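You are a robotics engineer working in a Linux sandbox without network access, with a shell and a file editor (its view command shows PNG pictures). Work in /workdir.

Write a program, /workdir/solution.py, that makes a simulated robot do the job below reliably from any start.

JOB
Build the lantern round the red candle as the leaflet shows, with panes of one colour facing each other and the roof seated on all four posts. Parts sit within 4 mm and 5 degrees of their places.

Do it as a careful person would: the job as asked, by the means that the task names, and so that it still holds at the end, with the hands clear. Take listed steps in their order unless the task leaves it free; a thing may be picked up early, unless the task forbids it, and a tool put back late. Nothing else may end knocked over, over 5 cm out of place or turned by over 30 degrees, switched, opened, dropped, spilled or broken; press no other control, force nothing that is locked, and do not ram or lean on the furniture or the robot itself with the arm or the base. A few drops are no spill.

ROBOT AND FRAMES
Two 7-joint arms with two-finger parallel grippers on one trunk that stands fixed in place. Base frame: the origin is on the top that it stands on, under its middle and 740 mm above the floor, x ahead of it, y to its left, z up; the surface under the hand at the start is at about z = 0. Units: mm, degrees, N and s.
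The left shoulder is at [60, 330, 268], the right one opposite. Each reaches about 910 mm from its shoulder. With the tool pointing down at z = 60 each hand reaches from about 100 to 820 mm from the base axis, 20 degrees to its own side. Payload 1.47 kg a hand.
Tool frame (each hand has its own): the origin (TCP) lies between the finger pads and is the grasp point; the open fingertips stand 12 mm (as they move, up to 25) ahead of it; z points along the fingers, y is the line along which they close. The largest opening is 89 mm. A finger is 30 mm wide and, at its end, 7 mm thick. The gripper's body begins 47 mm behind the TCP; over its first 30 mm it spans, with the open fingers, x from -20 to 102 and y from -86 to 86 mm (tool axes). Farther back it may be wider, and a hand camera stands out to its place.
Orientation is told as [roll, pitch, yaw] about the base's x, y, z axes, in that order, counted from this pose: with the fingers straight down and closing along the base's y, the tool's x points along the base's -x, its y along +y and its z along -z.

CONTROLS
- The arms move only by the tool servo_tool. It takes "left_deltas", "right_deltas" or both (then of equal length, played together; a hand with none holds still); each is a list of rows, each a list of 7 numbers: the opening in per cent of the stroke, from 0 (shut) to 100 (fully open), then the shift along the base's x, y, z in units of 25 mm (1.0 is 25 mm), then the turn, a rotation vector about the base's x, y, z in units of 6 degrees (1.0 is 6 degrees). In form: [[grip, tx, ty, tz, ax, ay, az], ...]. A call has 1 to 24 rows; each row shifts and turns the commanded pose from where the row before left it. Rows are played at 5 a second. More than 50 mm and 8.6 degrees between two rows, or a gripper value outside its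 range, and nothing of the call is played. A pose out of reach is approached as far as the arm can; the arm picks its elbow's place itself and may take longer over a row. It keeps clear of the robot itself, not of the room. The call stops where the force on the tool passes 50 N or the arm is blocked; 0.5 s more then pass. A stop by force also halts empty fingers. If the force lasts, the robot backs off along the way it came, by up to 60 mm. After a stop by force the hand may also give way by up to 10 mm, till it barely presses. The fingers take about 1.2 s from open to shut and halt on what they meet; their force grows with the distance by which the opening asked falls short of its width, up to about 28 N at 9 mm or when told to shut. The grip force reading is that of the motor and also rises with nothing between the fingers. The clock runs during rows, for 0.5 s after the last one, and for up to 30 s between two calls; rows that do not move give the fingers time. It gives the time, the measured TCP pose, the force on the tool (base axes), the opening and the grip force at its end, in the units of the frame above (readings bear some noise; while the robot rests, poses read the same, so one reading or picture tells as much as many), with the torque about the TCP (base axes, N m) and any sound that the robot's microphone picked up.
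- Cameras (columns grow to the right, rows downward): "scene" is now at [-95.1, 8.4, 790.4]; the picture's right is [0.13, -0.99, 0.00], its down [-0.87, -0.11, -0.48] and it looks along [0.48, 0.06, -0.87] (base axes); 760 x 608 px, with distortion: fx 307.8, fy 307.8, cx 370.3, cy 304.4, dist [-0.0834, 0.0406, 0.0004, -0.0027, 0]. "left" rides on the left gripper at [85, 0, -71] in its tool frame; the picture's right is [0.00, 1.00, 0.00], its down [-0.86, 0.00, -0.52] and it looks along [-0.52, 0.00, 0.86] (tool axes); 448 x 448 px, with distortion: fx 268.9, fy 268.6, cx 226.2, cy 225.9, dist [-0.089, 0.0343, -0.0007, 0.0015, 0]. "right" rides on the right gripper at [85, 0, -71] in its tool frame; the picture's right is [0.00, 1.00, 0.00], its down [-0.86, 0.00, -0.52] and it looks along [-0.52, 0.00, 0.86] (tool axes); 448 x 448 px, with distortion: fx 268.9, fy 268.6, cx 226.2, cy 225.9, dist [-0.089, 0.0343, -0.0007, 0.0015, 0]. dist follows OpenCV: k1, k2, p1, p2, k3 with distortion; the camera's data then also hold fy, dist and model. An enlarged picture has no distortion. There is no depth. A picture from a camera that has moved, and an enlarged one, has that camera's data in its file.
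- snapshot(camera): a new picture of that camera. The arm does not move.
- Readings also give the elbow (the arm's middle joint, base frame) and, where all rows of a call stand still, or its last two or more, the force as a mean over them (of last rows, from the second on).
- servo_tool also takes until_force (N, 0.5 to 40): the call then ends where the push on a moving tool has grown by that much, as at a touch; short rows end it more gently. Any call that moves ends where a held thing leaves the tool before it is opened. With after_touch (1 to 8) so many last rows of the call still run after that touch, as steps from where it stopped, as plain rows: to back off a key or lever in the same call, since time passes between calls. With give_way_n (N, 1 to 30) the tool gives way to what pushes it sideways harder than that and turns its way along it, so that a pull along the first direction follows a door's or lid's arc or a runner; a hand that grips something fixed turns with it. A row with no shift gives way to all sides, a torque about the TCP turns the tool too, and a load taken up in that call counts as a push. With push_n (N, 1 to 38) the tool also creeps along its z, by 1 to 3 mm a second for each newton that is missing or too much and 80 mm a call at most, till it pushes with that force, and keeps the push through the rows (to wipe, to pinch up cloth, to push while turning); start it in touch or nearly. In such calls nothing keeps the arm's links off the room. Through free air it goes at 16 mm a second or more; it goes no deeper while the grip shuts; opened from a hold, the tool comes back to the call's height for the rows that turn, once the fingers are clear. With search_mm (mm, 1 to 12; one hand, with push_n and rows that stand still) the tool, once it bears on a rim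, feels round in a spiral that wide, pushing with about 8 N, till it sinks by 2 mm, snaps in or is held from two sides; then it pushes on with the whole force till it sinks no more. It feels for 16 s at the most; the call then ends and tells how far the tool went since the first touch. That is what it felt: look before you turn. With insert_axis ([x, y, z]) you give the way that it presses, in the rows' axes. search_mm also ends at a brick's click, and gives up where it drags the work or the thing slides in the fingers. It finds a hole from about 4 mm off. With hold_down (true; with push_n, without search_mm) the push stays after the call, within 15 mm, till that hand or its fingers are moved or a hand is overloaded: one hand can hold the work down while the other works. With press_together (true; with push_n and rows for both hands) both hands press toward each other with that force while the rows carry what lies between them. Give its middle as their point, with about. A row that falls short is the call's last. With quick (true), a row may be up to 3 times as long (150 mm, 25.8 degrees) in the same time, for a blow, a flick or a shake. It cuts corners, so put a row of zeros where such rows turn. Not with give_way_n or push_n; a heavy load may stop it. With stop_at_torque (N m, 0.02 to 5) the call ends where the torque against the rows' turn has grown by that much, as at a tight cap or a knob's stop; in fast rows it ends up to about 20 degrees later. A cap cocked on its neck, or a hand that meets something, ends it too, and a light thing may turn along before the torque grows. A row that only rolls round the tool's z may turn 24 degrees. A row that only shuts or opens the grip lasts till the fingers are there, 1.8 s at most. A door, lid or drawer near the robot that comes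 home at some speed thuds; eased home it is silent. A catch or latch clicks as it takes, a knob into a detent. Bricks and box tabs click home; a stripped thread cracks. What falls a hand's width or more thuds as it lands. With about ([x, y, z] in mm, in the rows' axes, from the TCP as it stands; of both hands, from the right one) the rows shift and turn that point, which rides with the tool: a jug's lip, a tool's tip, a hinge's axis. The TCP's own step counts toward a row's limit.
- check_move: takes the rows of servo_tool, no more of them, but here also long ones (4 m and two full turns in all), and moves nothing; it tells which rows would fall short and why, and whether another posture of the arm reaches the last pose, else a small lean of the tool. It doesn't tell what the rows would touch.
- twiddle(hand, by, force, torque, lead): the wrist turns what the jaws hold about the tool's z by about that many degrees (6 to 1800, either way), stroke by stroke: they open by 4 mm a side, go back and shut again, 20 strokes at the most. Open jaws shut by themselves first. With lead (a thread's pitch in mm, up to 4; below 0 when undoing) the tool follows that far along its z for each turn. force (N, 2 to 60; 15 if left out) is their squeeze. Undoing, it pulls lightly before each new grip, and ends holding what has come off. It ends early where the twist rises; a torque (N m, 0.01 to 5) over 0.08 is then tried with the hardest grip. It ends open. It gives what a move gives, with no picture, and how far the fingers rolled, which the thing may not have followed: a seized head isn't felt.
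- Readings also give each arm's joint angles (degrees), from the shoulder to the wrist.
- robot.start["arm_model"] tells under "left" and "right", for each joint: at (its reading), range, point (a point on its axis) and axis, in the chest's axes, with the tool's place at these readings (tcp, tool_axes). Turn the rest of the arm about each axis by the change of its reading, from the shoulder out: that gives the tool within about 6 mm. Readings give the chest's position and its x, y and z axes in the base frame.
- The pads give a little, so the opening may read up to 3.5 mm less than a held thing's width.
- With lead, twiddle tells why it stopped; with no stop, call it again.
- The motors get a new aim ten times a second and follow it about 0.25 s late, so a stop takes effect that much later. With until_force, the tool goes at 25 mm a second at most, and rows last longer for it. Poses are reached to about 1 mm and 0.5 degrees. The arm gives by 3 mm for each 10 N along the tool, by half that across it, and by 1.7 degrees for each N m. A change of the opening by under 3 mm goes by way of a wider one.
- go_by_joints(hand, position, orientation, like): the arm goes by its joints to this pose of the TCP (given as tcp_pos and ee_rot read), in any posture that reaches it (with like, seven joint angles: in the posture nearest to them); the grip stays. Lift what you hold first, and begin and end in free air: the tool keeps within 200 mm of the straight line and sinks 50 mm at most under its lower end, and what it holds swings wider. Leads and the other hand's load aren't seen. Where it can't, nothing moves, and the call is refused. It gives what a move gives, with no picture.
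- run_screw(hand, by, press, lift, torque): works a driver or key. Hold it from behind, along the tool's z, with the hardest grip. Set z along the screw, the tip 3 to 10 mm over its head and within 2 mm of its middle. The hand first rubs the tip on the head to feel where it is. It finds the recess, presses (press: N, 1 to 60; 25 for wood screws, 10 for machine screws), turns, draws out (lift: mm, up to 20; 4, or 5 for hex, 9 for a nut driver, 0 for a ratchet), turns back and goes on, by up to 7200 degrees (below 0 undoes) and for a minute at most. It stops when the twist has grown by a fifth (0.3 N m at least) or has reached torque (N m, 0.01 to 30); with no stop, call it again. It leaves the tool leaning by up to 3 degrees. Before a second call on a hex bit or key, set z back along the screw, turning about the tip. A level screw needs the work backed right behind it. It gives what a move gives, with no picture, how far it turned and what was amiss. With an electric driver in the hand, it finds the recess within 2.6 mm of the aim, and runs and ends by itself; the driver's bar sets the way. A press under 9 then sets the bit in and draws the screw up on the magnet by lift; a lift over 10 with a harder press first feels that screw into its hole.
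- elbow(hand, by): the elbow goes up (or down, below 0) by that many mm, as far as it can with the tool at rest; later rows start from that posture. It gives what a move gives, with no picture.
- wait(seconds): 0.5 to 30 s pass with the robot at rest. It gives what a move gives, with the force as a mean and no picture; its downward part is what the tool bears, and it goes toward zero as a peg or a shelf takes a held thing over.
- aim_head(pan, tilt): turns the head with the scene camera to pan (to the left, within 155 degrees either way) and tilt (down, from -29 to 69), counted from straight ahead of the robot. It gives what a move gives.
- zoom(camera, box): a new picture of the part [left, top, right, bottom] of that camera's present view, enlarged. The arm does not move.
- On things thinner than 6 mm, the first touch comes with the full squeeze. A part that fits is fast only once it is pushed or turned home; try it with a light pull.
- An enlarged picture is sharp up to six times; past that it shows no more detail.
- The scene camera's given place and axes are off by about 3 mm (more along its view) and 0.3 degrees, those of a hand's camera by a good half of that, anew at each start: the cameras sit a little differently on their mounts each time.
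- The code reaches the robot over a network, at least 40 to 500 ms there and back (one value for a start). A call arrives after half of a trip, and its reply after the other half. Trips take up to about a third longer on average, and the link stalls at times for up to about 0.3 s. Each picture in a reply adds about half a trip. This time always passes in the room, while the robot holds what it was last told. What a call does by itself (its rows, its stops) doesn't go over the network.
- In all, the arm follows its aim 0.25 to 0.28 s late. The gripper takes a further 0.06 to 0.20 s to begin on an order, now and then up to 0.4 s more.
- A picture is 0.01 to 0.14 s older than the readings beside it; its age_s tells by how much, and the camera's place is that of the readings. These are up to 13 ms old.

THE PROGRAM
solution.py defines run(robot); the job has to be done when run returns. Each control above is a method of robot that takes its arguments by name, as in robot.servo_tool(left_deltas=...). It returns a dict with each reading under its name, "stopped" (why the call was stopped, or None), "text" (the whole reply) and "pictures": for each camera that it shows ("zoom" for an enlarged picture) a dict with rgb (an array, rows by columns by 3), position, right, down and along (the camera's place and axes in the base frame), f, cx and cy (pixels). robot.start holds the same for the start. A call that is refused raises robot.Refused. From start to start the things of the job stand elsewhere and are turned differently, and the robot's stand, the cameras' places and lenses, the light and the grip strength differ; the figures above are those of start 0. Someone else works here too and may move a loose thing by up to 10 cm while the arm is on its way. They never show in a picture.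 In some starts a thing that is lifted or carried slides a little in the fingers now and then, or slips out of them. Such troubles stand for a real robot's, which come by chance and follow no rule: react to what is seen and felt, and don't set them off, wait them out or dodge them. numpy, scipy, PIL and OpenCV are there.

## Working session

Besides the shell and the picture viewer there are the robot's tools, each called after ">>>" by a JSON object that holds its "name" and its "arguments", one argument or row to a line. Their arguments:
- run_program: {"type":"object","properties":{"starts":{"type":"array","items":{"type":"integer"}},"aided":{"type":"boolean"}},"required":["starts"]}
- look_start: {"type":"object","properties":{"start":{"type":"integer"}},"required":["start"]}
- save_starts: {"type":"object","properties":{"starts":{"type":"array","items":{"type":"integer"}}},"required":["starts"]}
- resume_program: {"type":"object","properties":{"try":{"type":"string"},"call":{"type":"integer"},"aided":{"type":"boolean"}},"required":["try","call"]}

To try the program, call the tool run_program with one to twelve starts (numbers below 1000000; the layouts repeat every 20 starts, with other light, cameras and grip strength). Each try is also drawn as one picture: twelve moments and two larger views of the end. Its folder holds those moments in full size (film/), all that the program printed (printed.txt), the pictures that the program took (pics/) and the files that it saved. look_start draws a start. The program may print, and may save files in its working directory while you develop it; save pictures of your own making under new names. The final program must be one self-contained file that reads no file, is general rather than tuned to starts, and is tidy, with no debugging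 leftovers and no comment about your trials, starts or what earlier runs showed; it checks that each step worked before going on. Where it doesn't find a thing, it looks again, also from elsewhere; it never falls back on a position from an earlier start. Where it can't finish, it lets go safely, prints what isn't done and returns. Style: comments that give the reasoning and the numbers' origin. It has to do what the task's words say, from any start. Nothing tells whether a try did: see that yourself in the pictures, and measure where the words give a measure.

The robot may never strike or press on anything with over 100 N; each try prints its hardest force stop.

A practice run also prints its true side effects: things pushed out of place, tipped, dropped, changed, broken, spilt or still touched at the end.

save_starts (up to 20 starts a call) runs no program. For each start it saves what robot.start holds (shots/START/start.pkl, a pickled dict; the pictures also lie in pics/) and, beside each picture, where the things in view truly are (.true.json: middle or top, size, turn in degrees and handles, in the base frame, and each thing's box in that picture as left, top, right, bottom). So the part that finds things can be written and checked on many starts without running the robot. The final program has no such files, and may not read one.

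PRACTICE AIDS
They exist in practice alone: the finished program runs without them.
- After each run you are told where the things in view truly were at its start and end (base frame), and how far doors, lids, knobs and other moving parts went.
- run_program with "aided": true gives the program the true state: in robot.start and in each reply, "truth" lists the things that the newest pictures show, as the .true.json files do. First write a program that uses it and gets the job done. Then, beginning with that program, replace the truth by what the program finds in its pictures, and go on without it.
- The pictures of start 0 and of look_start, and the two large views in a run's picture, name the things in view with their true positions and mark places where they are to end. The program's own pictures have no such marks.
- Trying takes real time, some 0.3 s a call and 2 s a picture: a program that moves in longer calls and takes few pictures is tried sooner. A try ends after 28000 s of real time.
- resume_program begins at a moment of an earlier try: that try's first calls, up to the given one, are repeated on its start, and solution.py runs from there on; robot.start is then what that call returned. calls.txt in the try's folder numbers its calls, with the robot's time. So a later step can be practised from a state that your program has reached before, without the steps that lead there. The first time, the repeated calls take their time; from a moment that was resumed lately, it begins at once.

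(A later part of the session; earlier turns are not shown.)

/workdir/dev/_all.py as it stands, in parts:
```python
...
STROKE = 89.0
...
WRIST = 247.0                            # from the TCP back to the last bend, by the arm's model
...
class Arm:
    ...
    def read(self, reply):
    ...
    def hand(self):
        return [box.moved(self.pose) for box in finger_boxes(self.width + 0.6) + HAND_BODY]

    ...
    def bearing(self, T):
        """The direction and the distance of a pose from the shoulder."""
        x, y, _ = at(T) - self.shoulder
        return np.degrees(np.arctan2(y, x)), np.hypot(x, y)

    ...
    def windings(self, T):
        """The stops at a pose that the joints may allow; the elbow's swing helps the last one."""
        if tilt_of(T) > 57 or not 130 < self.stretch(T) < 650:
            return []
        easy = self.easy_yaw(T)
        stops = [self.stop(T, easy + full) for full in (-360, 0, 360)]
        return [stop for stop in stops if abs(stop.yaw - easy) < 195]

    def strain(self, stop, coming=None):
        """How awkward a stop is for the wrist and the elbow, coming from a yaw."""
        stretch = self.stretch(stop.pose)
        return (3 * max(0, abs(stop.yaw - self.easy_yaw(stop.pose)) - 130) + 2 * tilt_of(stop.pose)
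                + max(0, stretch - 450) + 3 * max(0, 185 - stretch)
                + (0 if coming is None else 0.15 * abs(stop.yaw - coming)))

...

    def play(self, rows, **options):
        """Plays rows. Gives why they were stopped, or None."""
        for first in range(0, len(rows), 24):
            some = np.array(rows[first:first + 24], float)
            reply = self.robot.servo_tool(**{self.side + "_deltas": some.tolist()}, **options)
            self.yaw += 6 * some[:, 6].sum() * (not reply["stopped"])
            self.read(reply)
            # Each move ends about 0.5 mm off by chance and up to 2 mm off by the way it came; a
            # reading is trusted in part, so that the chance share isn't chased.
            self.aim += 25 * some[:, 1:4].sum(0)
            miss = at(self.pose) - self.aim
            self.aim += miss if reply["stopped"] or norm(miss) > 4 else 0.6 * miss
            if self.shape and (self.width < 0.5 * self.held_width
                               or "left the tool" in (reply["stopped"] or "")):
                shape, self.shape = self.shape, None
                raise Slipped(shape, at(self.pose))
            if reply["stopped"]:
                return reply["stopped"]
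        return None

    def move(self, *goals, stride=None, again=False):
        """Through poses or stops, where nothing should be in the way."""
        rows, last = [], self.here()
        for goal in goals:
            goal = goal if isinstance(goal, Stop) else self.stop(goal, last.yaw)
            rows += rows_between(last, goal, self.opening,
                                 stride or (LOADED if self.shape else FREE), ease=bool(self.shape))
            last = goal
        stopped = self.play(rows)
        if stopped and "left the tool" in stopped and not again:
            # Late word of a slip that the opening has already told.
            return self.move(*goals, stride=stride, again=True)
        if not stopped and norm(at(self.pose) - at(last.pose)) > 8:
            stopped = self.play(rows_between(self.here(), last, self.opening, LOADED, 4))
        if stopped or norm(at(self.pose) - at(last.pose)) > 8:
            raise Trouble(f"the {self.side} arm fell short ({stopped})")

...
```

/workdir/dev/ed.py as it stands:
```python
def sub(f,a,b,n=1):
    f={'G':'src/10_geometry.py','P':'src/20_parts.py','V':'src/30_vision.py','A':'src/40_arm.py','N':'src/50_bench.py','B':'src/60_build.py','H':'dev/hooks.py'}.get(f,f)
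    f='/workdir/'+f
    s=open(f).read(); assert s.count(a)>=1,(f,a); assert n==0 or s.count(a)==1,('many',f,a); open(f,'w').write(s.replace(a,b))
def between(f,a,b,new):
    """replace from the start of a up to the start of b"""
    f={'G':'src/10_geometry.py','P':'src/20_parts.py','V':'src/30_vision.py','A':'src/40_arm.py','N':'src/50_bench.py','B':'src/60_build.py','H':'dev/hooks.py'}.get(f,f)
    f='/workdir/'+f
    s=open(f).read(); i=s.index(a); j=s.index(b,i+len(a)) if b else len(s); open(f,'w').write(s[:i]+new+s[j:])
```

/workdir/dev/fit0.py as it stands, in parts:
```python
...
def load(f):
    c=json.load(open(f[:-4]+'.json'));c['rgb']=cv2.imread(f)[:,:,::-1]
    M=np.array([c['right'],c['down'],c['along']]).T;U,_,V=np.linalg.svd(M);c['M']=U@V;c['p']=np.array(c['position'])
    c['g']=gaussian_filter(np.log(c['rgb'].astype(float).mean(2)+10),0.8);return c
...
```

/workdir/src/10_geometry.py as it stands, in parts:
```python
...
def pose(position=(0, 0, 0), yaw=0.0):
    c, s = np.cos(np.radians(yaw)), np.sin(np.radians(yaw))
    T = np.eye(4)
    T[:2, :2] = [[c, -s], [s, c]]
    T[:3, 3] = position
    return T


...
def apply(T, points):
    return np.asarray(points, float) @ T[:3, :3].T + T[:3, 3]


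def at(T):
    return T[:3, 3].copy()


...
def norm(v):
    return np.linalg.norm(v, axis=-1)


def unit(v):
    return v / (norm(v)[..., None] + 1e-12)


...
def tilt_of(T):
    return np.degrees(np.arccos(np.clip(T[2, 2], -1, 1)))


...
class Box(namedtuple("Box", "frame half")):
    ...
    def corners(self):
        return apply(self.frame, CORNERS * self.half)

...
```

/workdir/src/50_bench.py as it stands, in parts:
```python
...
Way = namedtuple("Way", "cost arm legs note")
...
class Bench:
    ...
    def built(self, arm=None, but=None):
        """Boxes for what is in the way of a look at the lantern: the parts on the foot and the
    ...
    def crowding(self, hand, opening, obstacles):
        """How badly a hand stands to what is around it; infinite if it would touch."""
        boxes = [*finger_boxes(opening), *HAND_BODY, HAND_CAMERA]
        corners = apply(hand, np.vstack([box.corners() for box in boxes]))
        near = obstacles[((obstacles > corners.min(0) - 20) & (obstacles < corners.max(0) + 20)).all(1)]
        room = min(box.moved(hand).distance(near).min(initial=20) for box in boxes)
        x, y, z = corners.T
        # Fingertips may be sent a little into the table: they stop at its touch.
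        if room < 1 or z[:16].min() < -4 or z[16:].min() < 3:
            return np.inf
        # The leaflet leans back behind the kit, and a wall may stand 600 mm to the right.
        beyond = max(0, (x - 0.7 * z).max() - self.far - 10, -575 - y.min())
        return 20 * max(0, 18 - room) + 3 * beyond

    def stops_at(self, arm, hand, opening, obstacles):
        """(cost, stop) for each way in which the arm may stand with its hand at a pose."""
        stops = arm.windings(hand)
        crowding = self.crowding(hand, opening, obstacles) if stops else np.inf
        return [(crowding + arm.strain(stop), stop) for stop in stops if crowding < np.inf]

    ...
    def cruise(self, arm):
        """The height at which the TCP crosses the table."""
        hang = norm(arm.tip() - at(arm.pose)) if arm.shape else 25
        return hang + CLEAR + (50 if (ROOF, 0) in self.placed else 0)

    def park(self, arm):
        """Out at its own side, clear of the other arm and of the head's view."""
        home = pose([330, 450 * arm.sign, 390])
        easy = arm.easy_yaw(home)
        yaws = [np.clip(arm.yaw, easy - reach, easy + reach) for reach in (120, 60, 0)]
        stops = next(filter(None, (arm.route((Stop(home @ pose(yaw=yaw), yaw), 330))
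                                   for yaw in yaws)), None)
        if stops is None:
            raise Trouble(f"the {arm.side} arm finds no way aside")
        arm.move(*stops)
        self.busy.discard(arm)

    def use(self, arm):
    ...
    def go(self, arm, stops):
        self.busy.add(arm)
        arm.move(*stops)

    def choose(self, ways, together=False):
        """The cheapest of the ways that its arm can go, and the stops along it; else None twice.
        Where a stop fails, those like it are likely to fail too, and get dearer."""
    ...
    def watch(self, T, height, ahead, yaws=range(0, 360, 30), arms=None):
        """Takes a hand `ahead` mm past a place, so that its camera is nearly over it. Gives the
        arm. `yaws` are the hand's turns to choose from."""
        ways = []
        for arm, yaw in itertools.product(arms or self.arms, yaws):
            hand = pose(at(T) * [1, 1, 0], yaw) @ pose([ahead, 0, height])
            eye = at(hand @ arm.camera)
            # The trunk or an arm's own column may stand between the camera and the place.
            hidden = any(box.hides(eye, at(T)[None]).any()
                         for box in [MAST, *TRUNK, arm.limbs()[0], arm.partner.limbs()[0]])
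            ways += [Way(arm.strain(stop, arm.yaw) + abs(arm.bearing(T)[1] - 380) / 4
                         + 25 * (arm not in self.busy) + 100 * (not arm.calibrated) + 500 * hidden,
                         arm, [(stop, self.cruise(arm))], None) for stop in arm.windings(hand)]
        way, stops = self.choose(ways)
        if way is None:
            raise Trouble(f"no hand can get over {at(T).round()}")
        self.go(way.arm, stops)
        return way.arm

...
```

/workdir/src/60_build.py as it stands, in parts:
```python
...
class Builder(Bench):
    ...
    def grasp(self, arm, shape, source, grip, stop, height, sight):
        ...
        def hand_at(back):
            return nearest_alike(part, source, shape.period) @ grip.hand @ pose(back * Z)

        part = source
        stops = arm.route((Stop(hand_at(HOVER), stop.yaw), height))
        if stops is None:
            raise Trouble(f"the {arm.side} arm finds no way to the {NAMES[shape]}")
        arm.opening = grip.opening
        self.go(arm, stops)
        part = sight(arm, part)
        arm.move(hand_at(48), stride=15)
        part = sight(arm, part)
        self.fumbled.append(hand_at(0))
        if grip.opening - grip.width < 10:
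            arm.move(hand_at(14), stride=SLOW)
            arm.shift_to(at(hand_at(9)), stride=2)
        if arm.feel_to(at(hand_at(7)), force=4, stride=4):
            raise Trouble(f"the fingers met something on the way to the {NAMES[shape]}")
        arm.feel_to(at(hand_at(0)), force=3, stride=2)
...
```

>>> {"name": "run_program", "arguments": {
  "starts": [17,19,4,16,15,2]
}}

```text
start 17: the program ran to its end; ended at 742 s after 572 calls; force stops 0; side effects: none; picture: runs/021_start17/film.png
truly, at the start (base frame, mm): lantern foot middle [81.0, 148.0, 12.0], turned 156.0 degrees; pillar candle middle [238.0, -108.0, 40.0], turned -97.0 degrees; grooved post middle [244.0, 152.0, 83.0], turned 123.0 degrees; grooved post middle [274.0, 106.0, 83.0], turned -147.0 degrees; grooved post middle [304.0, 60.0, 83.0], turned 33.0 degrees; grooved post middle [335.0, 14.0, 83.0], turned -147.0 degrees; amber pane middle [361.0, -119.0, 68.0], turned 23.0 degrees; frosted pane middle [379.0, -160.0, 68.0], turned 23.0 degrees; amber pane middle [413.0, -240.0, 68.0], turned 23.0 degrees; frosted pane middle [395.0, -197.0, 68.0], turned 23.0 degrees; lantern roof middle [279.0, -397.0, 33.0], turned -162.0 degrees; pane block middle [387.0, -178.0, 15.0], turned -67.0 degrees; leaflet middle [587.0, -50.0, 133.0], turned -90.0 degrees; post block middle [289.0, 83.0, 15.0], turned -57.0 degrees; wooden lid middle [588.0, 370.0, 79.0], turned -96.0 degrees
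truly, at the end (base frame, mm): lantern foot middle [81.0, 148.0, 12.0], turned 156.0 degrees; pillar candle middle [81.0, 147.0, 56.0], turned -28.0 degrees; grooved post middle [57.0, 211.0, 83.0], turned -114.0 degrees; grooved post middle [18.0, 123.0, 83.0], turned -24.0 degrees; grooved post middle [144.0, 173.0, 83.0], turned 156.0 degrees; grooved post middle [106.0, 84.0, 83.0], turned 66.0 degrees; amber pane middle [37.0, 167.0, 84.0], turned 66.0 degrees; frosted pane middle [100.0, 192.0, 84.0], turned -24.0 degrees; frosted pane middle [62.0, 104.0, 84.0], turned -24.0 degrees; lantern roof middle [82.0, 148.0, 181.0], turned 156.0 degrees; wooden lid middle [588.0, 370.0, 79.0], turned -96.0 degrees; wooden lid middle [613.0, 465.0, 79.0], turned -82.0 degrees; candle middle [588.0, 370.0, 40.0], turned -96.0 degrees
Trouble: the pane block isn't where it was.
Trouble: the left arm finds no place for the pane.
Trouble: the roof isn't where it was.
The lantern is built.
[572   742] END

start 19: the program ran to its end; ended at 701 s after 547 calls; force stops 0; side effects: none; picture: runs/021_start19/film.png
truly, at the start (base frame, mm): lantern foot middle [224.0, 42.0, 12.0], turned 18.0 degrees; pillar candle middle [-65.0, 79.0, 40.0], turned 78.0 degrees; grooved post middle [197.0, 345.0, 83.0], turned 96.0 degrees; grooved post middle [203.0, 290.0, 83.0], turned -174.0 degrees; grooved post middle [208.0, 235.0, 83.0], turned 6.0 degrees; grooved post middle [214.0, 180.0, 83.0], turned -174.0 degrees; amber pane middle [251.0, -204.0, 68.0], turned 0.0 degrees; frosted pane middle [251.0, -248.0, 68.0], turned 0.0 degrees; amber pane middle [252.0, -336.0, 68.0], turned 0.0 degrees; frosted pane middle [251.0, -289.0, 68.0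], turned 0.0 degrees; lantern roof middle [24.0, -168.0, 33.0], turned -141.0 degrees; leaflet middle [431.0, 22.0, 133.0], turned -89.0 degrees; pane block middle [251.0, -269.0, 15.0], turned -90.0 degrees; post block middle [206.0, 263.0, 15.0], turned -84.0 degrees; wooden lid middle [438.0, 420.0, 79.0], turned -96.0 degrees; candle middle [438.0, 420.0, 40.0], turned -96.0 degrees
truly, at the end (base frame, mm): lantern foot middle [224.0, 42.0, 12.0], turned 18.0 degrees; pillar candle middle [223.0, 42.0, 56.0], turned -171.0 degrees; grooved post middle [163.0, 72.0, 83.0], turned -72.0 degrees; grooved post middle [285.0, 11.0, 83.0], turned 108.0 degrees; grooved post middle [193.0, -19.0, 83.0], turned 18.0 degrees; grooved post middle [255.0, 102.0, 83.0], turned -162.0 degrees; frosted pane middle [178.0, 26.0, 84.0], turned 108.0 degrees; frosted pane middle [270.0, 57.0, 84.0], turned 108.0 degrees; lantern roof middle [225.0, 42.0, 181.0], turned -162.0 degrees; wooden lid middle [438.0, 420.0, 79.0], turned -96.0 degrees; wooden lid middle [463.0, 515.0, 79.0], turned -82.0 degrees; candle middle [438.0, 420.0, 40.0], turned -96.0 degrees; candle middle [463.0, 515.0, 40.0], turned -82.0 degrees; pane block middle [251.0, -269.0, 15.0], turned -90.0 degrees; post block middle [206.0, 263.0, 15.0], turned -84.0 degrees
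The lantern is built.
[547   701] END

start 4: the program ran to its end; ended at 736 s after 566 calls; force stops 0; side effects: none; picture: runs/021_start4/film.png
truly, at the start (base frame, mm): lantern foot middle [403.0, -181.0, 12.0], turned -95.0 degrees; pillar candle middle [142.0, -218.0, 40.0], turned -9.0 degrees; grooved post middle [369.0, 185.0, 83.0], turned 76.0 degrees; grooved post middle [356.0, 132.0, 83.0], turned 166.0 degrees; grooved post middle [343.0, 78.0, 83.0], turned -14.0 degrees; grooved post middle [330.0, 25.0, 83.0], turned 166.0 degrees; amber pane middle [408.0, -356.0, 68.0], turned -4.0 degrees; frosted pane middle [404.0, -400.0, 68.0], turned -4.0 degrees; amber pane middle [398.0, -487.0, 68.0], turned -4.0 degrees; frosted pane middle [401.0, -440.0, 68.0], turned -4.0 degrees; leaflet middle [614.0, -184.0, 133.0], turned -92.0 degrees; post block middle [350.0, 105.0, 15.0], turned -104.0 degrees; pane block middle [403.0, -420.0, 15.0], turned -94.0 degrees; wooden lid middle [638.0, 220.0, 79.0], turned -96.0 degrees; candle middle [638.0, 220.0, 40.0], turned -96.0 degrees; wooden lid middle [663.0, 315.0, 79.0], turned -82.0 degrees
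truly, at the end (base frame, mm): lantern foot middle [403.0, -181.0, 12.0], turned -95.0 degrees; pillar candle middle [404.0, -181.0, 56.0], turned -19.0 degrees; grooved post middle [447.0, -233.0, 83.0], turned 85.0 degrees; grooved post middle [359.0, -129.0, 83.0], turned -94.0 degrees; grooved post middle [351.0, -224.0, 83.0], turned -5.0 degrees; grooved post middle [455.0, -137.0, 83.0], turned 175.0 degrees; amber pane middle [400.0, -229.0, 84.0], turned -5.0 degrees; frosted pane middle [356.0, -177.0, 84.0], turned 85.0 degrees; lantern roof middle [404.0, -182.0, 181.0], turned 85.0 degrees; pane block middle [403.0, -420.0, 15.0], turned -94.0 degrees
The lantern is built.
[566   736] END

start 16: the program ran to its end; ended at 599 s after 432 calls; force stops 0; side effects: none; picture: runs/021_start16/film.png
truly, at the start (base frame, mm): lantern foot middle [315.0, 70.0, 12.0], turned 58.0 degrees; pillar candle middle [98.0, 210.0, 40.0], turned 43.0 degrees; grooved post middle [326.0, 432.0, 83.0], turned 96.0 degrees; grooved post middle [332.0, 377.0, 83.0], turned -174.0 degrees; grooved post middle [338.0, 323.0, 83.0], turned 6.0 degrees; grooved post middle [344.0, 268.0, 83.0], turned -174.0 degrees; amber pane middle [448.0, -113.0, 68.0], turned 1.0 degrees; frosted pane middle [449.0, -157.0, 68.0], turned 1.0 degrees; amber pane middle [450.0, -245.0, 68.0], turned 1.0 degrees; frosted pane middle [449.0, -197.0, 68.0], turned 1.0 degrees; lantern roof middle [251.0, -230.0, 33.0], turned -12.0 degrees; leaflet middle [558.0, 182.0, 133.0], turned -86.0 degrees; wooden lid middle [638.0, 520.0, 79.0], turned -96.0 degrees; candle middle [638.0, 520.0, 40.0], turned -96.0 degrees; pane block middle [449.0, -177.0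, 15.0], turned -89.0 degrees; post block middle [335.0, 350.0, 15.0], turned -84.0 degrees
truly, at the end (base frame, mm): lantern foot middle [315.0, 70.0, 12.0], turned 58.0 degrees; pillar candle middle [315.0, 70.0, 56.0], turned 39.0 degrees; grooved post middle [330.0, 4.0, 83.0], turned 58.0 degrees; grooved post middle [300.0, 136.0, 83.0], turned -122.0 degrees; grooved post middle [249.0, 54.0, 83.0], turned -32.0 degrees; grooved post middle [381.0, 85.0, 83.0], turned 148.0 degrees; amber pane middle [340.0, 111.0, 84.0], turned -32.0 degrees; amber pane middle [289.0, 29.0, 84.0], turned -32.0 degrees; frosted pane middle [274.0, 96.0, 84.0], turned 58.0 degrees; lantern roof middle [315.0, 70.0, 181.0], turned -32.0 degrees; post block middle [335.0, 350.0, 15.0], turned -84.0 degrees; wooden lid middle [638.0, 520.0, 79.0], turned -96.0 degrees
Trouble: the candle isn't where it was.
The lantern is built.
[432   598] END

start 15: the program ran to its end; ended at 623 s after 425 calls; force stops 0; side effects: none; picture: runs/021_start15/film.png
truly, at the start (base frame, mm): lantern foot middle [179.0, 23.0, 12.0], turned -171.0 degrees; pillar candle middle [421.0, 13.0, 40.0], turned 47.0 degrees; grooved post middle [310.0, 305.0, 83.0], turned 91.0 degrees; grooved post middle [311.0, 250.0, 83.0], turned -179.0 degrees; grooved post middle [312.0, 195.0, 83.0], turned 1.0 degrees; grooved post middle [314.0, 140.0, 83.0], turned -179.0 degrees; amber pane middle [423.0, -87.0, 68.0], turned 15.0 degrees; frosted pane middle [435.0, -130.0, 68.0], turned 15.0 degrees; amber pane middle [458.0, -214.0, 68.0], turned 15.0 degrees; frosted pane middle [445.0, -169.0, 68.0], turned 15.0 degrees; lantern roof middle [228.0, -324.0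, 33.0], turned -60.0 degrees; leaflet middle [634.0, 83.0, 133.0], turned -90.0 degrees; post block middle [312.0, 222.0, 15.0], turned -89.0 degrees; pane block middle [440.0, -149.0, 15.0], turned -75.0 degrees; wooden lid middle [638.0, 420.0, 79.0], turned -96.0 degrees; candle middle [638.0, 420.0, 40.0], turned -96.0 degrees
truly, at the end (base frame, mm): lantern foot middle [179.0, 23.0, 12.0], turned -171.0 degrees; pillar candle middle [180.0, 24.0, 56.0], turned 58.0 degrees; grooved post middle [124.0, 63.0, 83.0], turned -82.0 degrees; grooved post middle [234.0, -17.0, 83.0], turned 100.0 degrees; grooved post middle [139.0, -32.0, 83.0], turned 9.0 degrees; grooved post middle [219.0, 78.0, 83.0], turned -172.0 degrees; amber pane middle [172.0, 71.0, 84.0], turned 9.0 degrees; frosted pane middle [227.0, 31.0, 84.0], turned 99.0 degrees; frosted pane middle [132.0, 15.0, 84.0], turned 100.0 degrees; lantern roof middle [179.0, 23.0, 181.0], turned -81.0 degrees; wooden lid middle [638.0, 420.0, 79.0], turned -96.0 degrees; post block middle [312.0, 222.0, 15.0], turned -89.0 degrees
The lantern is built.
[425   623] END

start 2: the program ran to its end; ended at 616 s after 409 calls; force stops 0; side effects: none; picture: runs/021_start2/film.png
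truly, at the start (base frame, mm): lantern foot middle [429.0, 8.0, 12.0], turned -84.0 degrees; pillar candle middle [250.0, -118.0, 40.0], turned 34.0 degrees; grooved post middle [346.0, 389.0, 83.0], turned 98.0 degrees; grooved post middle [354.0, 335.0, 83.0], turned -172.0 degrees; grooved post middle [362.0, 280.0, 83.0], turned 8.0 degrees; grooved post middle [370.0, 226.0, 83.0], turned -172.0 degrees; amber pane middle [451.0, -167.0, 68.0], turned 5.0 degrees; frosted pane middle [455.0, -211.0, 68.0], turned 5.0 degrees; amber pane middle [463.0, -298.0, 68.0], turned 5.0 degrees; frosted pane middle [458.0, -251.0, 68.0], turned 5.0 degrees; lantern roof middle [256.0, 90.0, 33.0], turned 70.0 degrees; post block middle [358.0, 308.0, 15.0], turned -82.0 degrees; pane block middle [457.0, -231.0, 15.0], turned -85.0 degrees; leaflet middle [637.0, 0.0, 133.0], turned -90.0 degrees; wooden lid middle [638.0, 420.0, 79.0], turned -96.0 degrees; candle middle [638.0, 420.0, 40.0], turned -96.0 degrees
truly, at the end (base frame, mm): lantern foot middle [429.0, 8.0, 12.0], turned -84.0 degrees; pillar candle middle [430.0, 8.0, 56.0], turned 44.0 degrees; grooved post middle [482.0, -35.0, 83.0], turned 96.0 degrees; grooved post middle [377.0, 51.0, 83.0], turned -84.0 degrees; grooved post middle [386.0, -45.0, 83.0], turned 6.0 degrees; grooved post middle [473.0, 60.0, 83.0], turned -174.0 degrees; amber pane middle [425.0, 55.0, 84.0], turned 6.0 degrees; frosted pane middle [382.0, 4.0, 84.0], turned 95.0 degrees; lantern roof middle [430.0, 9.0, 181.0], turned 96.0 degrees; post block middle [358.0, 308.0, 15.0], turned -82.0 degrees; wooden lid middle [638.0, 420.0, 79.0], turned -96.0 degrees
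The lantern is built.
[409   616] END
```

```bash
cd /workdir && cat > dev/t_elb.py <<'E'
from lib import *
for R in sorted(glob.glob('/workdir/runs/%s_start*'%sys.argv[1])):
    E=pickle.load(open(R+'/elb.pkl','rb')); out=[]
    for side,sg in (('left',1),('right',-1)):
        rows=[]
        for n,name,s,r in E:
            T=pose(r[side+'_tcp_pos']); T[:3,:3]=Rotation.from_euler('xyz',r[side+'_ee_rot'],degrees=True).as_matrix()
            sh=np.array([60,330*sg,268.]); w=apply(T,247*Z); e=np.array(r[side+'_elbow']); a=unit(w-sh)
            up=unit(Z-a*(a@Z)); sd=np.cross(up,a); sw=np.degrees(np.arctan2((e-sh)@sd,(e-sh)@up))*sg
            rows.append((n,sw,e[1]*sg,e[2],e[0],r[side+'_joint angles'][2]))
        rows=np.array(rows); k=rows[:,2].argmax()
        out.append('%s swivel %4.0f..%4.0f end %4.0f | ymax %4.0f (call %3d sw %3.0f) zmin %4.0f xmin %4.0f'%(side[0],rows[:,1].min(),rows[:,1].max(),rows[-1,1],rows[k,2],rows[k,0],rows[k,1],rows[:,3].min(),rows[:,4].min()))
        if len(sys.argv)>2 and R.endswith('start'+sys.argv[2]) and side==sys.argv[3]: print([(int(a),int(b)) for (a,b),c in zip(rows[:,:2],np.r_[99,rows[:-1,1]]) if abs(b-c)>4])
    print(R.split('_')[-1],*out,sep='  ')
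E
cd dev; python3 t_elb.py 021 4 right; cd ..; grep -B12 -A3 "Trouble" runs/021_start17/log.txt | grep -v "@state" | cut -c1-190 | sed 's/array//g'; for s in 17 19 4 16 15 2; do echo $s $(grep -c miss runs/021_start$s/log.txt) $(grep -c chk runs/021_start$s/log.txt); done
```

```text
start15  l swivel  -52..  25 end   14 | ymax  426 (call  33 sw -15) zmin  436 xmin -168  r swivel  -15..  31 end   16 | ymax  418 (call   2 sw  31) zmin  518 xmin  -76
start16  l swivel   -7..  51 end   26 | ymax  546 (call 127 sw  51) zmin  453 xmin -137  r swivel   -6..  53 end   33 | ymax  508 (call  96 sw  53) zmin  476 xmin  -79
start17  l swivel -111.. 178 end   59 | ymax  610 (call 504 sw   8) zmin  266 xmin -227  r swivel   -0..  51 end   45 | ymax  502 (call  51 sw  51) zmin  482 xmin  -73
start19  l swivel  -32..  39 end   28 | ymax  568 (call 118 sw  36) zmin  337 xmin -228  r swivel   -6..  35 end   34 | ymax  475 (call 276 sw  14) zmin  424 xmin -168
start2  l swivel   -4..  32 end   19 | ymax  462 (call 139 sw  32) zmin  494 xmin -126  r swivel  -12..  44 end   30 | ymax  473 (call  62 sw  44) zmin  496 xmin  -76
[(2, -20), (47, -15), (51, -6), (56, -7), (59, -12), (65, -19), (71, -3), (132, -14), (141, 3), (223, -11), (228, -2), (254, 12), (263, 2), (272, -6), (290, 16), (330, 4), (339, 0), (372, -7), (401, 0), (415, -8), (444, 0), (539, 11), (548, -5), (549, -10), (566, 0)]
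start4  l swivel  -26..  41 end   40 | ymax  459 (call 327 sw  41) zmin  440 xmin -126  r swivel  -21..  17 end   -1 | ymax  359 (call 506 sw  -4) zmin  511 xmin  -92
[219   290]   hold [ 8.14 -0.41 15.15 -0.   15.84  0.02] w 17.9
[220   290]   fit refresh foot s1.00 n67 d [-0.12 -0.29  0.    0.    0.    0.03] at [ 82.2 147.9   0. ] 66.3
[223   296]   enter True [-0.51  0.08 -4.71] F [ 0.7 -0.6  0.1]
[224   299]   set_down True [-0.2   0.11  0.39] F [0.2 0.3 0.9]
[224   299]   let go post top at [ 57.56 211.7  158.39] on foot [ 48.44  48.25 158.39] tilt 0.2 F [0.2 0.3 0.9]
[227   303]   fit is_seated post s0.93 n114 d [ 0.09 -1.17  0.08  0.12  0.09 -0.16] at [ 56.5 211.6 158.1] -113.9
[228   303]   fit sight_post post s0.94 n70 d [ 0.02 -0.04 -0.03  0.48  0.04 -0.  ] at [ 56.5 211.6 158.1] -113.9
[228   303]   seated True
[228   303] >> fetch_pane
[228   303] >> park
[233   312]   fit refresh pane block s0.33 n164 d [-2.49  1.62  0.   -0.    0.    0.09] at [ 386.5 -179.4    0. ] 113.5
Trouble: the pane block isn't where it was.
[233   312] >> back_off
[234   313] >> fetch_pane
--
[378   426]   chk left : row 1 (row 1: joint 1 at its end ; short by 11.0 mm and 1.0 degrees; another posture of the arm reaches the last pose)
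[379   426]   chk left : row 1 (row 1: joint 1 at its end ; short by 11.0 mm and 1.0 degrees; another posture of the arm reaches the last pose)
[380   426]   chk left : row 1 (row 1: joint 1 at its end ; short by 11.0 mm and 1.0 degrees; another posture of the arm reaches the last pose)
[381   426]   chk left : row 1 (row 1: joint 1 at its end ; short by 11.0 mm and 1.0 degrees; another posture of the arm reaches the last pose)
[382   426]   chk left : row 1, 3, 4, 5, 6 (row 1: joint 1 at its end ; short by 11.0 mm and 1.0 degrees; another posture of the arm reaches the 
[383   426]   chk left : row 1 (row 1: joint 1 at its end ; short by 11.0 mm and 1.0 degrees; another posture of the arm reaches the last pose)
[384   426]   chk left : row 1 (row 1: joint 1 at its end ; short by 11.0 mm and 1.0 degrees; another posture of the arm reaches the last pose)
[385   426]   chk left : row 1 (row 1: joint 1 at its end ; short by 11.0 mm and 1.0 degrees; another posture of the arm reaches the last pose)
[386   426]   chk left : row 1, 3, 4, 5 (row 1: joint 1 at its end ; short by 11.0 mm and 1.0 degrees; another posture of the arm reaches the las
[387   426]   chk left : row 1 (row 1: joint 1 at its end ; short by 11.0 mm and 1.0 degrees; another posture of the arm reaches the last pose)
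[388   426]   chk left : row 1 (row 1: joint 1 at its end ; short by 11.0 mm and 1.0 degrees; another posture of the arm reaches the last pose)
[389   426]   chk left : row 1 (row 1: joint 1 at its end ; short by 11.0 mm and 1.0 degrees; another posture of the arm reaches the last pose)
Trouble: the left arm finds no place for the pane.
[389   426] >> back_off
[393   455] >> install
--
[517   662]   fit <genexpr> post s0.87 n138 d [-0.48 -0.51 -0.1   0.26  0.22 -0.83] at [106.8  83.9 157.9] 65.5
[517   662]   fit <genexpr> post s0.90 n142 d [-0.36 -0.46 -0.01  0.59  1.15 -0.38] at [106.8  84.  158. ] 65.9
[518   662]   fit <genexpr> post s0.87 n135 d [-0.04 -0.24 -0.24  0.05 -0.11  1.15] at [145.3 172.6 157.8] 157.4
[518   662]   fit <genexpr> post s0.89 n142 d [-0.05 -0.07 -0.06 -1.25 -0.61  0.31] at [145.2 172.4 157.9] 156.6
[519   662]   fit <genexpr> post s0.83 n85 d [-0.09 -0.15 -0.03 -0.14 -0.1  -0.67] at [ 57.1 211.1 158. ] -114.4
[519   662]   fit <genexpr> post s0.88 n85 d [-0.07 -0.09 -0.03 -0.54  0.03 -0.64] at [ 57.2 211.1 158. ] -114.4
[520   662]   fit <genexpr> post s0.87 n85 d [-0.03 -0.14 -0.01  0.16 -0.09  1.14] at [ 18.5 123.  158. ] -22.6
[520   662]   fit <genexpr> post s0.89 n85 d [-0.25 -0.21 -0.11  0.56 -1.11  0.96] at [ 18.3 123.  157.9] -22.8
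[520   662] >> fetch_loose
[521   662]   plan left cost 230 [(([ 267., -360.,  149.]), 108, 'tilt 22'), (([ 277., -391.,   70.]), 108, 'tilt 22'), (([ 77., 150., 218.]), 156, 'tilt 22')]
[524   670]   fit refresh roof s0.93 n183 d [ 0.49 -1.88 -0.    0.   -0.    0.06] at [ 279.5 -397.2   65. ] 18.3
[526   671]   fit refresh roof s0.30 n177 d [ 7.45  7.53 -0.    0.   -0.   -2.99] at [ 284.2 -387.7   65. ] 15.4
Trouble: the roof isn't where it was.
[526   671] >> back_off
[528   675] >> inspect
17 0 128
19 18 51
4 13 36
16 1 0
15 1 0
2 0 0
```

```bash
cd /workdir/dev && cat > t_elb2.py <<'E'
from lib import *
R='/workdir/runs/'+sys.argv[1]; side=sys.argv[2]; sg=1 if side=='left' else -1; last=None
for n,name,s,r in pickle.load(open(R+'/elb.pkl','rb')):
    if s!=side or not int(sys.argv[3])<=n<=int(sys.argv[4]): continue
    T=pose(r[side+'_tcp_pos']); T[:3,:3]=Rotation.from_euler('xyz',r[side+'_ee_rot'],degrees=True).as_matrix()
    sh=np.array([60,330*sg,268.]); w=apply(T,247*Z); e=np.array(r[side+'_elbow']); a=unit(w-sh)
    up=unit(Z-a*(a@Z)); sd=np.cross(up,a); sw=np.degrees(np.arctan2((e-sh)@sd,(e-sh)@up))*sg
    if last is None or norm(e-last)>25 or name=='elbow': print(n,name[:5],at(T).round(),'tilt %.0f sw %.0f'%(tilt_of(T),sw),'elb',e.round(),'J',np.round(r[side+'_joint angles'])); last=e
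E
python3 t_elb2.py 021_start16 right 0 330 | head -30; echo; python3 t_elb2.py 021_start17 right 0 60;  echo; python3 t_elb2.py 021_start17 left 280 520 | head -40
```

```text
2 servo [ 330. -449.  390.] tilt 0 sw 32 elb [ -76. -424.  514.] J [ 26. -42. -30. 119. -19.  98. -96.]
12 servo [347.  99. 301.] tilt 0 sw 0 elb [ 112. -255.  550.] J [ 58.   7.  -2.  96.   0.  77. -87.]
16 servo [276.  55. 211.] tilt 0 sw 0 elb [  74. -305.  563.] J [ 60.  -4.   1. 125.  -0.  59. -82.]
22 servo [302. 127. 300.] tilt 0 sw -0 elb [ 101. -249.  552.] J [62.  8. -0. 96.  0. 76.  4.]
28 servo [299.  40. 210.] tilt 0 sw 0 elb [  76. -305.  564.] J [ 61.  -4.  -3. 125.  -0.  59.  85.]
31 servo [ 331. -452.  390.] tilt 0 sw 42 elb [ -68. -465.  500.] J [ 38. -47. -35. 119. -25. 101.  34.]
55 servo [117. 199. 177.] tilt 15 sw -2 elb [  76. -228.  545.] J [ 81.  11.  -2. 114.  19.  50. 103.]
58 servo [111. 201. 107.] tilt 15 sw -2 elb [  78. -195.  530.] J [ 81.  17.  -1. 119.  22.  40. 100.]
60 servo [122. 193. 156.] tilt 15 sw -1 elb [  79. -220.  546.] J [ 80.  12.  -2. 118.  19.  46. 102.]
63 servo [ 346. -421.  386.] tilt 1 sw 38 elb [ -54. -463.  505.] J [ 41. -44. -34. 119. -23. 100.  46.]
69 servo [190. 184. 146.] tilt 0 sw -4 elb [  77. -198.  533.] J [ 88.  17. -13. 110.   5.  54.  45.]
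73 servo [188. 180.  69.] tilt 0 sw -5 elb [  80. -170.  516.] J [ 86.  23. -11. 115.   6.  42.  44.]
78 servo [315.  71. 247.] tilt 0 sw -0 elb [  88. -283.  560.] J [ 74.   0. -17. 113.   0.  66.  30.]
80 servo [319.  78. 114.] tilt 0 sw -4 elb [ 103. -228.  545.] J [ 78.  12. -21. 123.   6.  46.  25.]
94 servo [ 329. -451.  389.] tilt 0 sw 53 elb [ -56. -504.  476.] J [ 47. -53. -37. 118. -30. 105. -14.]
224 servo [ 434. -172.  200.] tilt 0 sw 8 elb [  78. -365.  562.] J [ 63. -13. -38. 132.  -9.  59.  29.]
229 servo [ 450. -242.  222.] tilt 0 sw 14 elb [  60. -396.  558.] J [ 59. -18. -43. 132. -14.  62.  23.]
233 servo [ 450. -243.  144.] tilt 0 sw 6 elb [  86. -356.  563.] J [ 59.  -9. -46. 139.  -9.  48.  18.]
239 servo [288.  29. 314.] tilt 0 sw 3 elb [  70. -336.  567.] J [ 68. -11. -10. 114.  -2.  77.  91.]
255 servo [289.  28. 182.] tilt 0 sw 0 elb [  74. -310.  568.] J [ 66.  -5.  -8. 131.  -1.  54.  90.]
267 servo [ 434. -176.  200.] tilt 0 sw 6 elb [  69. -357.  566.] J [ 52. -12. -29. 133.  -6.  58.  27.]
272 servo [ 447. -108.  223.] tilt 0 sw 2 elb [  93. -320.  564.] J [ 55.  -4. -24. 122.  -2.  62.  30.]
276 servo [ 447. -110.  144.] tilt 0 sw -1 elb [ 112. -295.  558.] J [ 54.   2. -24. 130.   1.  48.  28.]
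281 servo [338. 111. 314.] tilt 0 sw -1 elb [ 106. -250.  549.] J [ 69.   8. -12.  93.   2.  79.  89.]
301 servo [340. 111. 171.] tilt 0 sw -2 elb [ 115. -225.  544.] J [ 67.  13. -10. 110.   2.  56.  88.]
312 servo [ 434. -177.  200.] tilt 0 sw 6 elb [  67. -357.  566.] J [ 49. -12. -26. 133.  -6.  57.  26.]
321 servo [ 448. -198.  144.] tilt 0 sw 2 elb [  91. -331.  564.] J [ 47.  -5. -28. 137.  -4.  48.  20.]
327 servo [274.  97. 315.] tilt 0 sw -0 elb [  82. -286.  563.] J [ 66.  -0.  -3. 103.   0.  77.   5.]

2 servo [ 328. -451.  392.] tilt 0 sw 41 elb [ -70. -459.  504.] J [ 35. -46. -34. 119. -24. 101. -90.]
12 servo [ 98. 189. 300.] tilt 0 sw -0 elb [  66. -237.  551.] J [ 83.   8.   3.  95.  -1.  77. -86.]
44 servo [129.  96. 279.] tilt 0 sw 1 elb [  64. -325.  564.] J [ 86.  -9.  -5. 118.  -1.  71. -51.]
51 servo [ 330. -450.  391.] tilt 0 sw 51 elb [ -59. -502.  484.] J [ 46. -52. -37. 118. -29. 105. -83.]

280 servo [126. 128. 189.] tilt 0 sw 13 elb [ 61. 549. 468.] J [ 87. -58. -13. 165. -12.  72. -30.]
285 servo [330. 450. 390.] tilt 0 sw 77 elb [  3. 577. 421.] J [ 70. -67. -38. 116. -41. 119. -66.]
294 servo [ 362. -119.  222.] tilt 0 sw 51 elb [282. 297. 468.] J [174. -46. -95.  97. -47.  82. -70.]
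298 servo [ 361. -117.  144.] tilt 0 sw 52 elb [298. 299. 449.] J [ 175.  -50. -100.  105.  -53.   73.  -67.]
390 servo [ 361. -117.  295.] tilt 0 sw 52 elb [268. 292. 478.] J [176. -44. -90.  89. -44.  91. -72.]
393 servo [ 38. 167. 313.] tilt 1 sw 25 elb [213. 525. 434.] J [126. -67. -13. 147. -12. 100.   5.]
403 servo [ 41. 178. 297.] tilt 5 sw 28 elb [217. 552. 388.] J [123. -77. -12. 153. -12.  98.   4.]
408 servo [ 37. 168. 274.] tilt 0 sw 25 elb [217. 537. 414.] J [125. -70. -14. 154. -13.  95.   5.]
409 servo [ 38. 168. 185.] tilt 0 sw 25 elb [214. 555. 389.] J [121. -76. -19. 170. -18.  85.   4.]
421 servo [330. 450. 390.] tilt 0 sw 115 elb [138. 608. 335.] J [101. -87. -28. 111. -51. 144. -42.]
430 servo [ 398. -198.  222.] tilt 0 sw -13 elb [142. 140. 486.] J [ 73.  34. -22.  73.  13.  75.  74.]
439 servo [154.  22. 314.] tilt 0 sw 8 elb [ 67. 441. 546.] J [ 88. -32. -12. 131.  -6.  80.  68.]
440 servo [ 63. 104. 314.] tilt 0 sw 3 elb [ 74. 522. 493.] J [ 93. -51.  -3. 143.  -2.  88.  68.]
468 servo [332. 451. 391.] tilt 0 sw 81 elb [ 14. 586. 410.] J [ 73. -69. -38. 115. -42. 121.   8.]
477 servo [ 379. -160.  207.] tilt 0 sw -7 elb [130. 179. 517.] J [ 71.  24. -17.  90.   8.  67.  75.]
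486 servo [177.  96. 300.] tilt 0 sw 10 elb [ 33. 496. 513.] J [ 78. -44. -10. 141.  -7.  83.  61.]
487 servo [100. 193. 299.] tilt 0 sw 8 elb [ 27. 590. 410.] J [ 83. -71.  -4. 151.  -4. 100.  57.]
503 servo [100. 192. 170.] tilt 0 sw 8 elb [ 19. 608. 369.] J [ 80. -80.  -6. 175.  -6.  86.  56.]
511 servo [100. 192. 243.] tilt 0 sw 7 elb [ 22. 597. 393.] J [ 81. -75.  -4. 162.  -4.  93.  56.]
515 servo [ 73. 152. 270.] tilt 0 sw -3 elb [ 30. 568. 442.] J [ 83. -64.   2. 155.   1.  90.  60.]
```

```bash
cd /workdir && for s in 19 4; do grep -E "plan|miss|enter|hold|felt|stow|Trouble|set_down|seated" runs/021_start$s/log.txt | grep -v "fit " | cut -c1-170 | sed 's/array//g' | awk '/plan/{if(m>2)printf "%s",b; b="";m=0} {b=b $0 "\n"} /miss/{m++} END{if(m>2)printf "%s",b}'; echo; done; sed -n '/^\[528/,/>> install/p' runs/021_start17/log.txt | grep -v genexpr | cut -c1-170
```

```text
[ 70    58]   plan left cost 227 [(([-90., 124., 134.]), -63, 'tilt 30'), (([-71.,  86.,  60.]), -63, 'tilt 30'), (([219.,  37.,  76.]), 48, 'tilt 30')]
[ 89    97]   felt [10.83 -0.    5.27]
[ 90    97]   hold [11.09  0.17  5.22 -0.12 28.97 -0.15] w 49.6
[ 96   104]   miss [ 0.66 -0.09] z -1.77 aim [0. 0.]
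[100   109]   miss [-0.26 -0.03] z -1.17 aim [-0.4  0. ]
[104   114]   miss [-0.25  0.29] z -0.75 aim [-0.3  0.6]
[108   119]   miss [-0.04 -0.99] z -1.37 aim [-0.2 -1.2]
[112   124]   enter True [ 0.88  0.68 -5.96] F [ 2.  -1.6  0.3]
[113   126]   set_down True [0.64 0.38 0.24] F [0.9 0.1 0.8]
[116   129]   seated True
[121   132]   plan left cost 6 [(([214., 181., 227.]), 95, 'tilt 0'), (([214., 181., 142.]), 95, 'tilt 0'), (([255., 103., 142.]), 108, 'tilt 0')]
[136   158]   felt [-1.04 -0.   16.74]
[138   158]   hold [-1.89  0.28 16.7  -0.06 -0.5  -0.23] w 18.2
[144   165]   miss [-0.22  1.44] z -1.08 aim [0. 0.]
[148   170]   miss [0.59 0.38] z -0.38 aim [0. 0.]
[152   176]   miss [0.12 1.93] z -0.78 aim [-0.2 -0.2]
[156   181]   miss [-0.79  0.84] z -0.89 aim [-0.2 -0.2]
[160   187]   miss [-0.45  0.86] z -1.08 aim [-0.1 -0.3]
[161   187]   enter False [-0.44 -0.87  1.81] F [ 0.7 -0.3 -0.6]
[165   197]   felt [-1.89  0.28 16.89]
[167   197]   hold [-2.4   0.06 16.88  0.21 -5.11 -0.29] w 18.2
[172   204]   enter True [-0.35  0.25 -7.17] F [ 0.2 -0.5 -0.9]
[173   207]   set_down True [ 0.07  0.22 -0.27] F [-0.4  0.2  0.9]
[177   211]   seated True
[504   632]   plan left cost 76 [(([  37., -155.,  151.]), 219, 'tilt 12'), (([  23., -166.,   68.]), 219, 'tilt 12'), (([227.,  43., 216.]), 198, 'tilt 12
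[520   664]   felt [ 1.67 -0.   -3.57]
[521   664]   hold [ 5.7   0.2  -5.01 -0.34 11.94 -0.25] w 28.1
[525   670]   miss [ 0.9  -0.11] z -0.23 aim [0. 0.]
[529   675]   miss [-0.37  0.51] z -0.23 aim [-0.5  0. ]
[533   681]   miss [-0.37 -0.75] z -0.23 aim [-0.6 -0.7]
[537   686]   miss [0.38 1.21] z -0.23 aim [0.3 1.4]
[540   690]   enter True [-2.45  0.19 -4.72] F [ 0.  -1.1 -1.9]
[541   692]   set_down True [-0.3   0.13 -0.02] F [-0.4 -0.4 -0.1]
[544   696]   seated True

[130   105]   plan right cost 147 [(([ 181., -189.,  134.]), -145, 'tilt 30'), (([ 147., -213.,   60.]), -145, 'tilt 30'), (([ 409., -178.,   76.]), -155, 
[145   135]   felt [11.27  0.    5.4 ]
[146   135]   hold [10.63 -0.32  6.33 -0.06 28.72 -0.02] w 50.1
[151   142]   miss [0.17 0.  ] z -1.34 aim [0. 0.]
[155   147]   miss [-0.01  0.09] z -1.34 aim [-0.3  0. ]
[159   152]   miss [ 0.3  -0.39] z -0.82 aim [-0.7 -0.5]
[163   157]   miss [-0.75  0.64] z -0.82 aim [-1.1  0.2]
[167   162]   miss [-0.3  -0.73] z -0.41 aim [-0.9 -1. ]
[168   162]   enter False [-0.22 -1.03  2.18] F [ 0.1  0.5 -0.8]
[172   171]   felt [10.44 -0.32  5.98]
[173   171]   hold [10.87 -0.45  5.91 -0.32 28.64  0.05] w 50.1
[179   178]   miss [ 0.76 -0.6 ] z -1.25 aim [0. 0.]
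[183   183]   miss [-0.4   0.31] z -0.60 aim [-0.3  0.2]
[187   188]   miss [ 0.63 -0.47] z -1.58 aim [ 0.  -0.1]
[191   193]   miss [-1.25 -0.47] z 0.02 aim [-0.8 -0.6]
[195   198]   miss [0.95 0.42] z -1.59 aim [0.5 1. ]
[199   203]   miss [0.78 0.55] z -1.38 aim [-0.3  1.3]
[200   204]   enter False [-0.15  1.6   1.81] F [ 0.6 -1.3 -0.9]
[204   213]   felt [10.82 -0.45  5.83]
[205   213]   hold [11.18 -0.67  5.73 -0.41 28.7   0.07] w 50.1
[209   219]   miss [ 0.38 -0.27] z -1.13 aim [0. 0.]
[213   224]   miss [-0.93  0.55] z -0.24 aim [-0.5  0.4]
[217   229]   enter True [ 1.29  0.2  -6.11] F [-2.9  0.9 -0.1]
[218   231]   set_down True [0.75 0.32 0.13] F [-1.6  0.7 -1.3]
[221   234]   seated True

[528   675] @state
[528   675] >> inspect
[531   679]   fit refresh foot s0.77 n137 d [ 0.35  0.33  0.    0.   -0.   -0.03] at [ 81.7 148.2   0. ] 66.3
[535   679] >> fetch_loose
[535   679] >> park
[539   685]   fit recognise roof s0.81 n224 d [-2.4  -1.77 -2.96  0.35  0.08 -4.42] at [ 301.7 -452.3   62. ] 15.6
[540   685]   chk left : row 8 (row 8: the arm is stretched; short by 7.0 mm and 0.0 degrees; another posture of the arm reaches the last pose)
[541   685]   chk left : row 7 (row 7: the arm is stretched; short by 7.0 mm and 0.0 degrees; another posture of the arm reaches the last pose)
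[542   685]   chk left : row 7 (row 7: the arm is stretched; short by 7.0 mm and 0.0 degrees; another posture of the arm reaches the last pose)
[543   685]   plan left cost 316 [(array([ 292., -417.,  149.]), 106, 'tilt 22'), (array([ 300., -447.,   70.]), 106, 'tilt 22'), (array([ 77., 150., 218.]), 156, 'tilt 2
[547   697]   fit refresh roof s0.91 n183 d [ 0.08 -1.37  0.    0.   -0.   -0.07] at [ 302.2 -453.6   65. ] 15.5
[549   699]   fit refresh roof s0.89 n181 d [ 0.26 -0.04 -0.    0.   -0.   -0.01] at [ 302.4 -453.5   65. ] 15.5
[550   702]   feel grasp False lowest 50.85 off [-0.82  0.05 -0.99] F [ 0.3  0.2 -0.2]
[551   704]   feel grasp False lowest 50.35 off [-0.42  2.68  5.  ] F [-0.5  0.3  0.6]
[553   708] @state
[556   718] >> install
```

```bash
cd /workdir
cat > /tmp/e7.py <<'E'
import sys; sys.path.insert(0,'/workdir/dev')
from ed import *
between('A','    def play(self, rows, **options):','            some = np.array','''    def lift_elbow(self):
        """Near its shoulder the arm leans back, to whichever side it was last turned: toward a
        wall, maybe. Lifting the elbow brings it back in line with the hand."""
        side = unit(np.cross(Z, apply(self.pose, WRIST * Z) - self.shoulder))
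        if abs((self.elbow - self.shoulder) @ side) > 50:
            with suppress(self.robot.Refused):
                self.read(self.robot.elbow(hand=self.side, by=150))

    def play(self, rows, wary=False, **options):
        """Plays rows; warily, a few at a time with an eye on the elbow. Gives why they were
        stopped, or None."""
        count = 5 if wary else 24
        for first in range(0, len(rows), count):
''')
sub('A',"rows[first:first + 24]","rows[first:first + count]")
sub('A','''                return reply["stopped"]
        return None
''','''                return reply["stopped"]
            if wary:
                self.lift_elbow()
        return None
''')
sub('A','def move(self, *goals, stride=None, again=False):','def move(self, *goals, stride=None, wary=False, again=False):')
sub('A',"        stopped = self.play(rows)\n","        stopped = self.play(rows, wary)\n")
sub('A',"self.move(*goals, stride=stride, again=True)","self.move(*goals, stride=stride, wary=wary, again=True)")
sub('N','''        arm.move(*stops)
        self.busy.discard(arm)
''','''        self.go(arm, stops)
        self.busy.discard(arm)
''')
sub('N','''        self.busy.add(arm)
        arm.move(*stops)
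''','''        self.busy.add(arm)
        arm.move(*stops, wary=not arm.shape and arm.bearing(stops[-1].pose)[1] < 370)
        if not arm.shape:
            arm.lift_elbow()
''')
# walls
sub('N','''        x, y, z = corners.T
        # Fingertips may be sent a little into the table: they stop at its touch.
        if room < 1 or z[:16].min() < -4 or z[16:].min() < 3:
            return np.inf
        # The leaflet leans back behind the kit, and a wall may stand 600 mm to the right.
        beyond = max(0, (x - 0.7 * z).max() - self.far - 10, -575 - y.min())
        return 20 * max(0, 18 - room) + 3 * beyond
''','''        # Fingertips may be sent a little into the table: they stop at its touch.
        if room < 1 or corners[:16, 2].min() < -4 or corners[16:, 2].min() < 3:
            return np.inf
        return 20 * max(0, 18 - room) + self.trespass(corners)

    def trespass(self, points):
        """A cost for points that are out of bounds. The leaflet leans back behind the kit, with a
        wall 200 mm behind its foot, and another wall may stand 600 mm to the right."""
        x, y, z = points.T
        beyond = max(0, (x - np.minimum(0.7 * z, 170)).max() - self.far - 10, -570 - y.min())
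        return 5 * beyond if beyond < 90 else np.inf
''')
sub('N','''            ways += [Way(arm.strain(stop, arm.yaw) + abs(arm.bearing(T)[1] - 380) / 4
                         + 25 * (arm not in self.busy) + 100 * (not arm.calibrated) + 500 * hidden,
                         arm, [(stop, self.cruise(arm))], None) for stop in arm.windings(hand)]
''','''            cost = abs(arm.bearing(T)[1] - 380) / 4 + 25 * (arm not in self.busy) \\
                + 100 * (not arm.calibrated) + 500 * hidden + self.trespass(hull(hand, STROKE))
            ways += [Way(cost + arm.strain(stop, arm.yaw), arm, [(stop, self.cruise(arm))], None)
                     for stop in arm.windings(hand)]
''')
E
python3 /tmp/e7.py; grep -n "self.far" src/*.py
```

```text
src/50_bench.py:59:        self.far = 0.0                     # the kit lies short of this x, the leaflet beyond it
src/50_bench.py:113:        beyond = max(0, (x - np.minimum(0.7 * z, 170)).max() - self.far - 10, -570 - y.min())
src/50_bench.py:124:        grid = np.mgrid[150:self.far:30, -300:301:30].reshape(2, -1).T
src/50_bench.py:125:        room = np.minimum(KDTree(self.obstacles()[:, :2]).query(grid)[0], self.far - grid[:, 0])
src/50_bench.py:247:                    self.far = max(self.far, shape.corners(T)[:, 0].max())
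src/50_bench.py:347:            return (z.min() > -4 and (x - 0.7 * z).min() < self.far + 40
```

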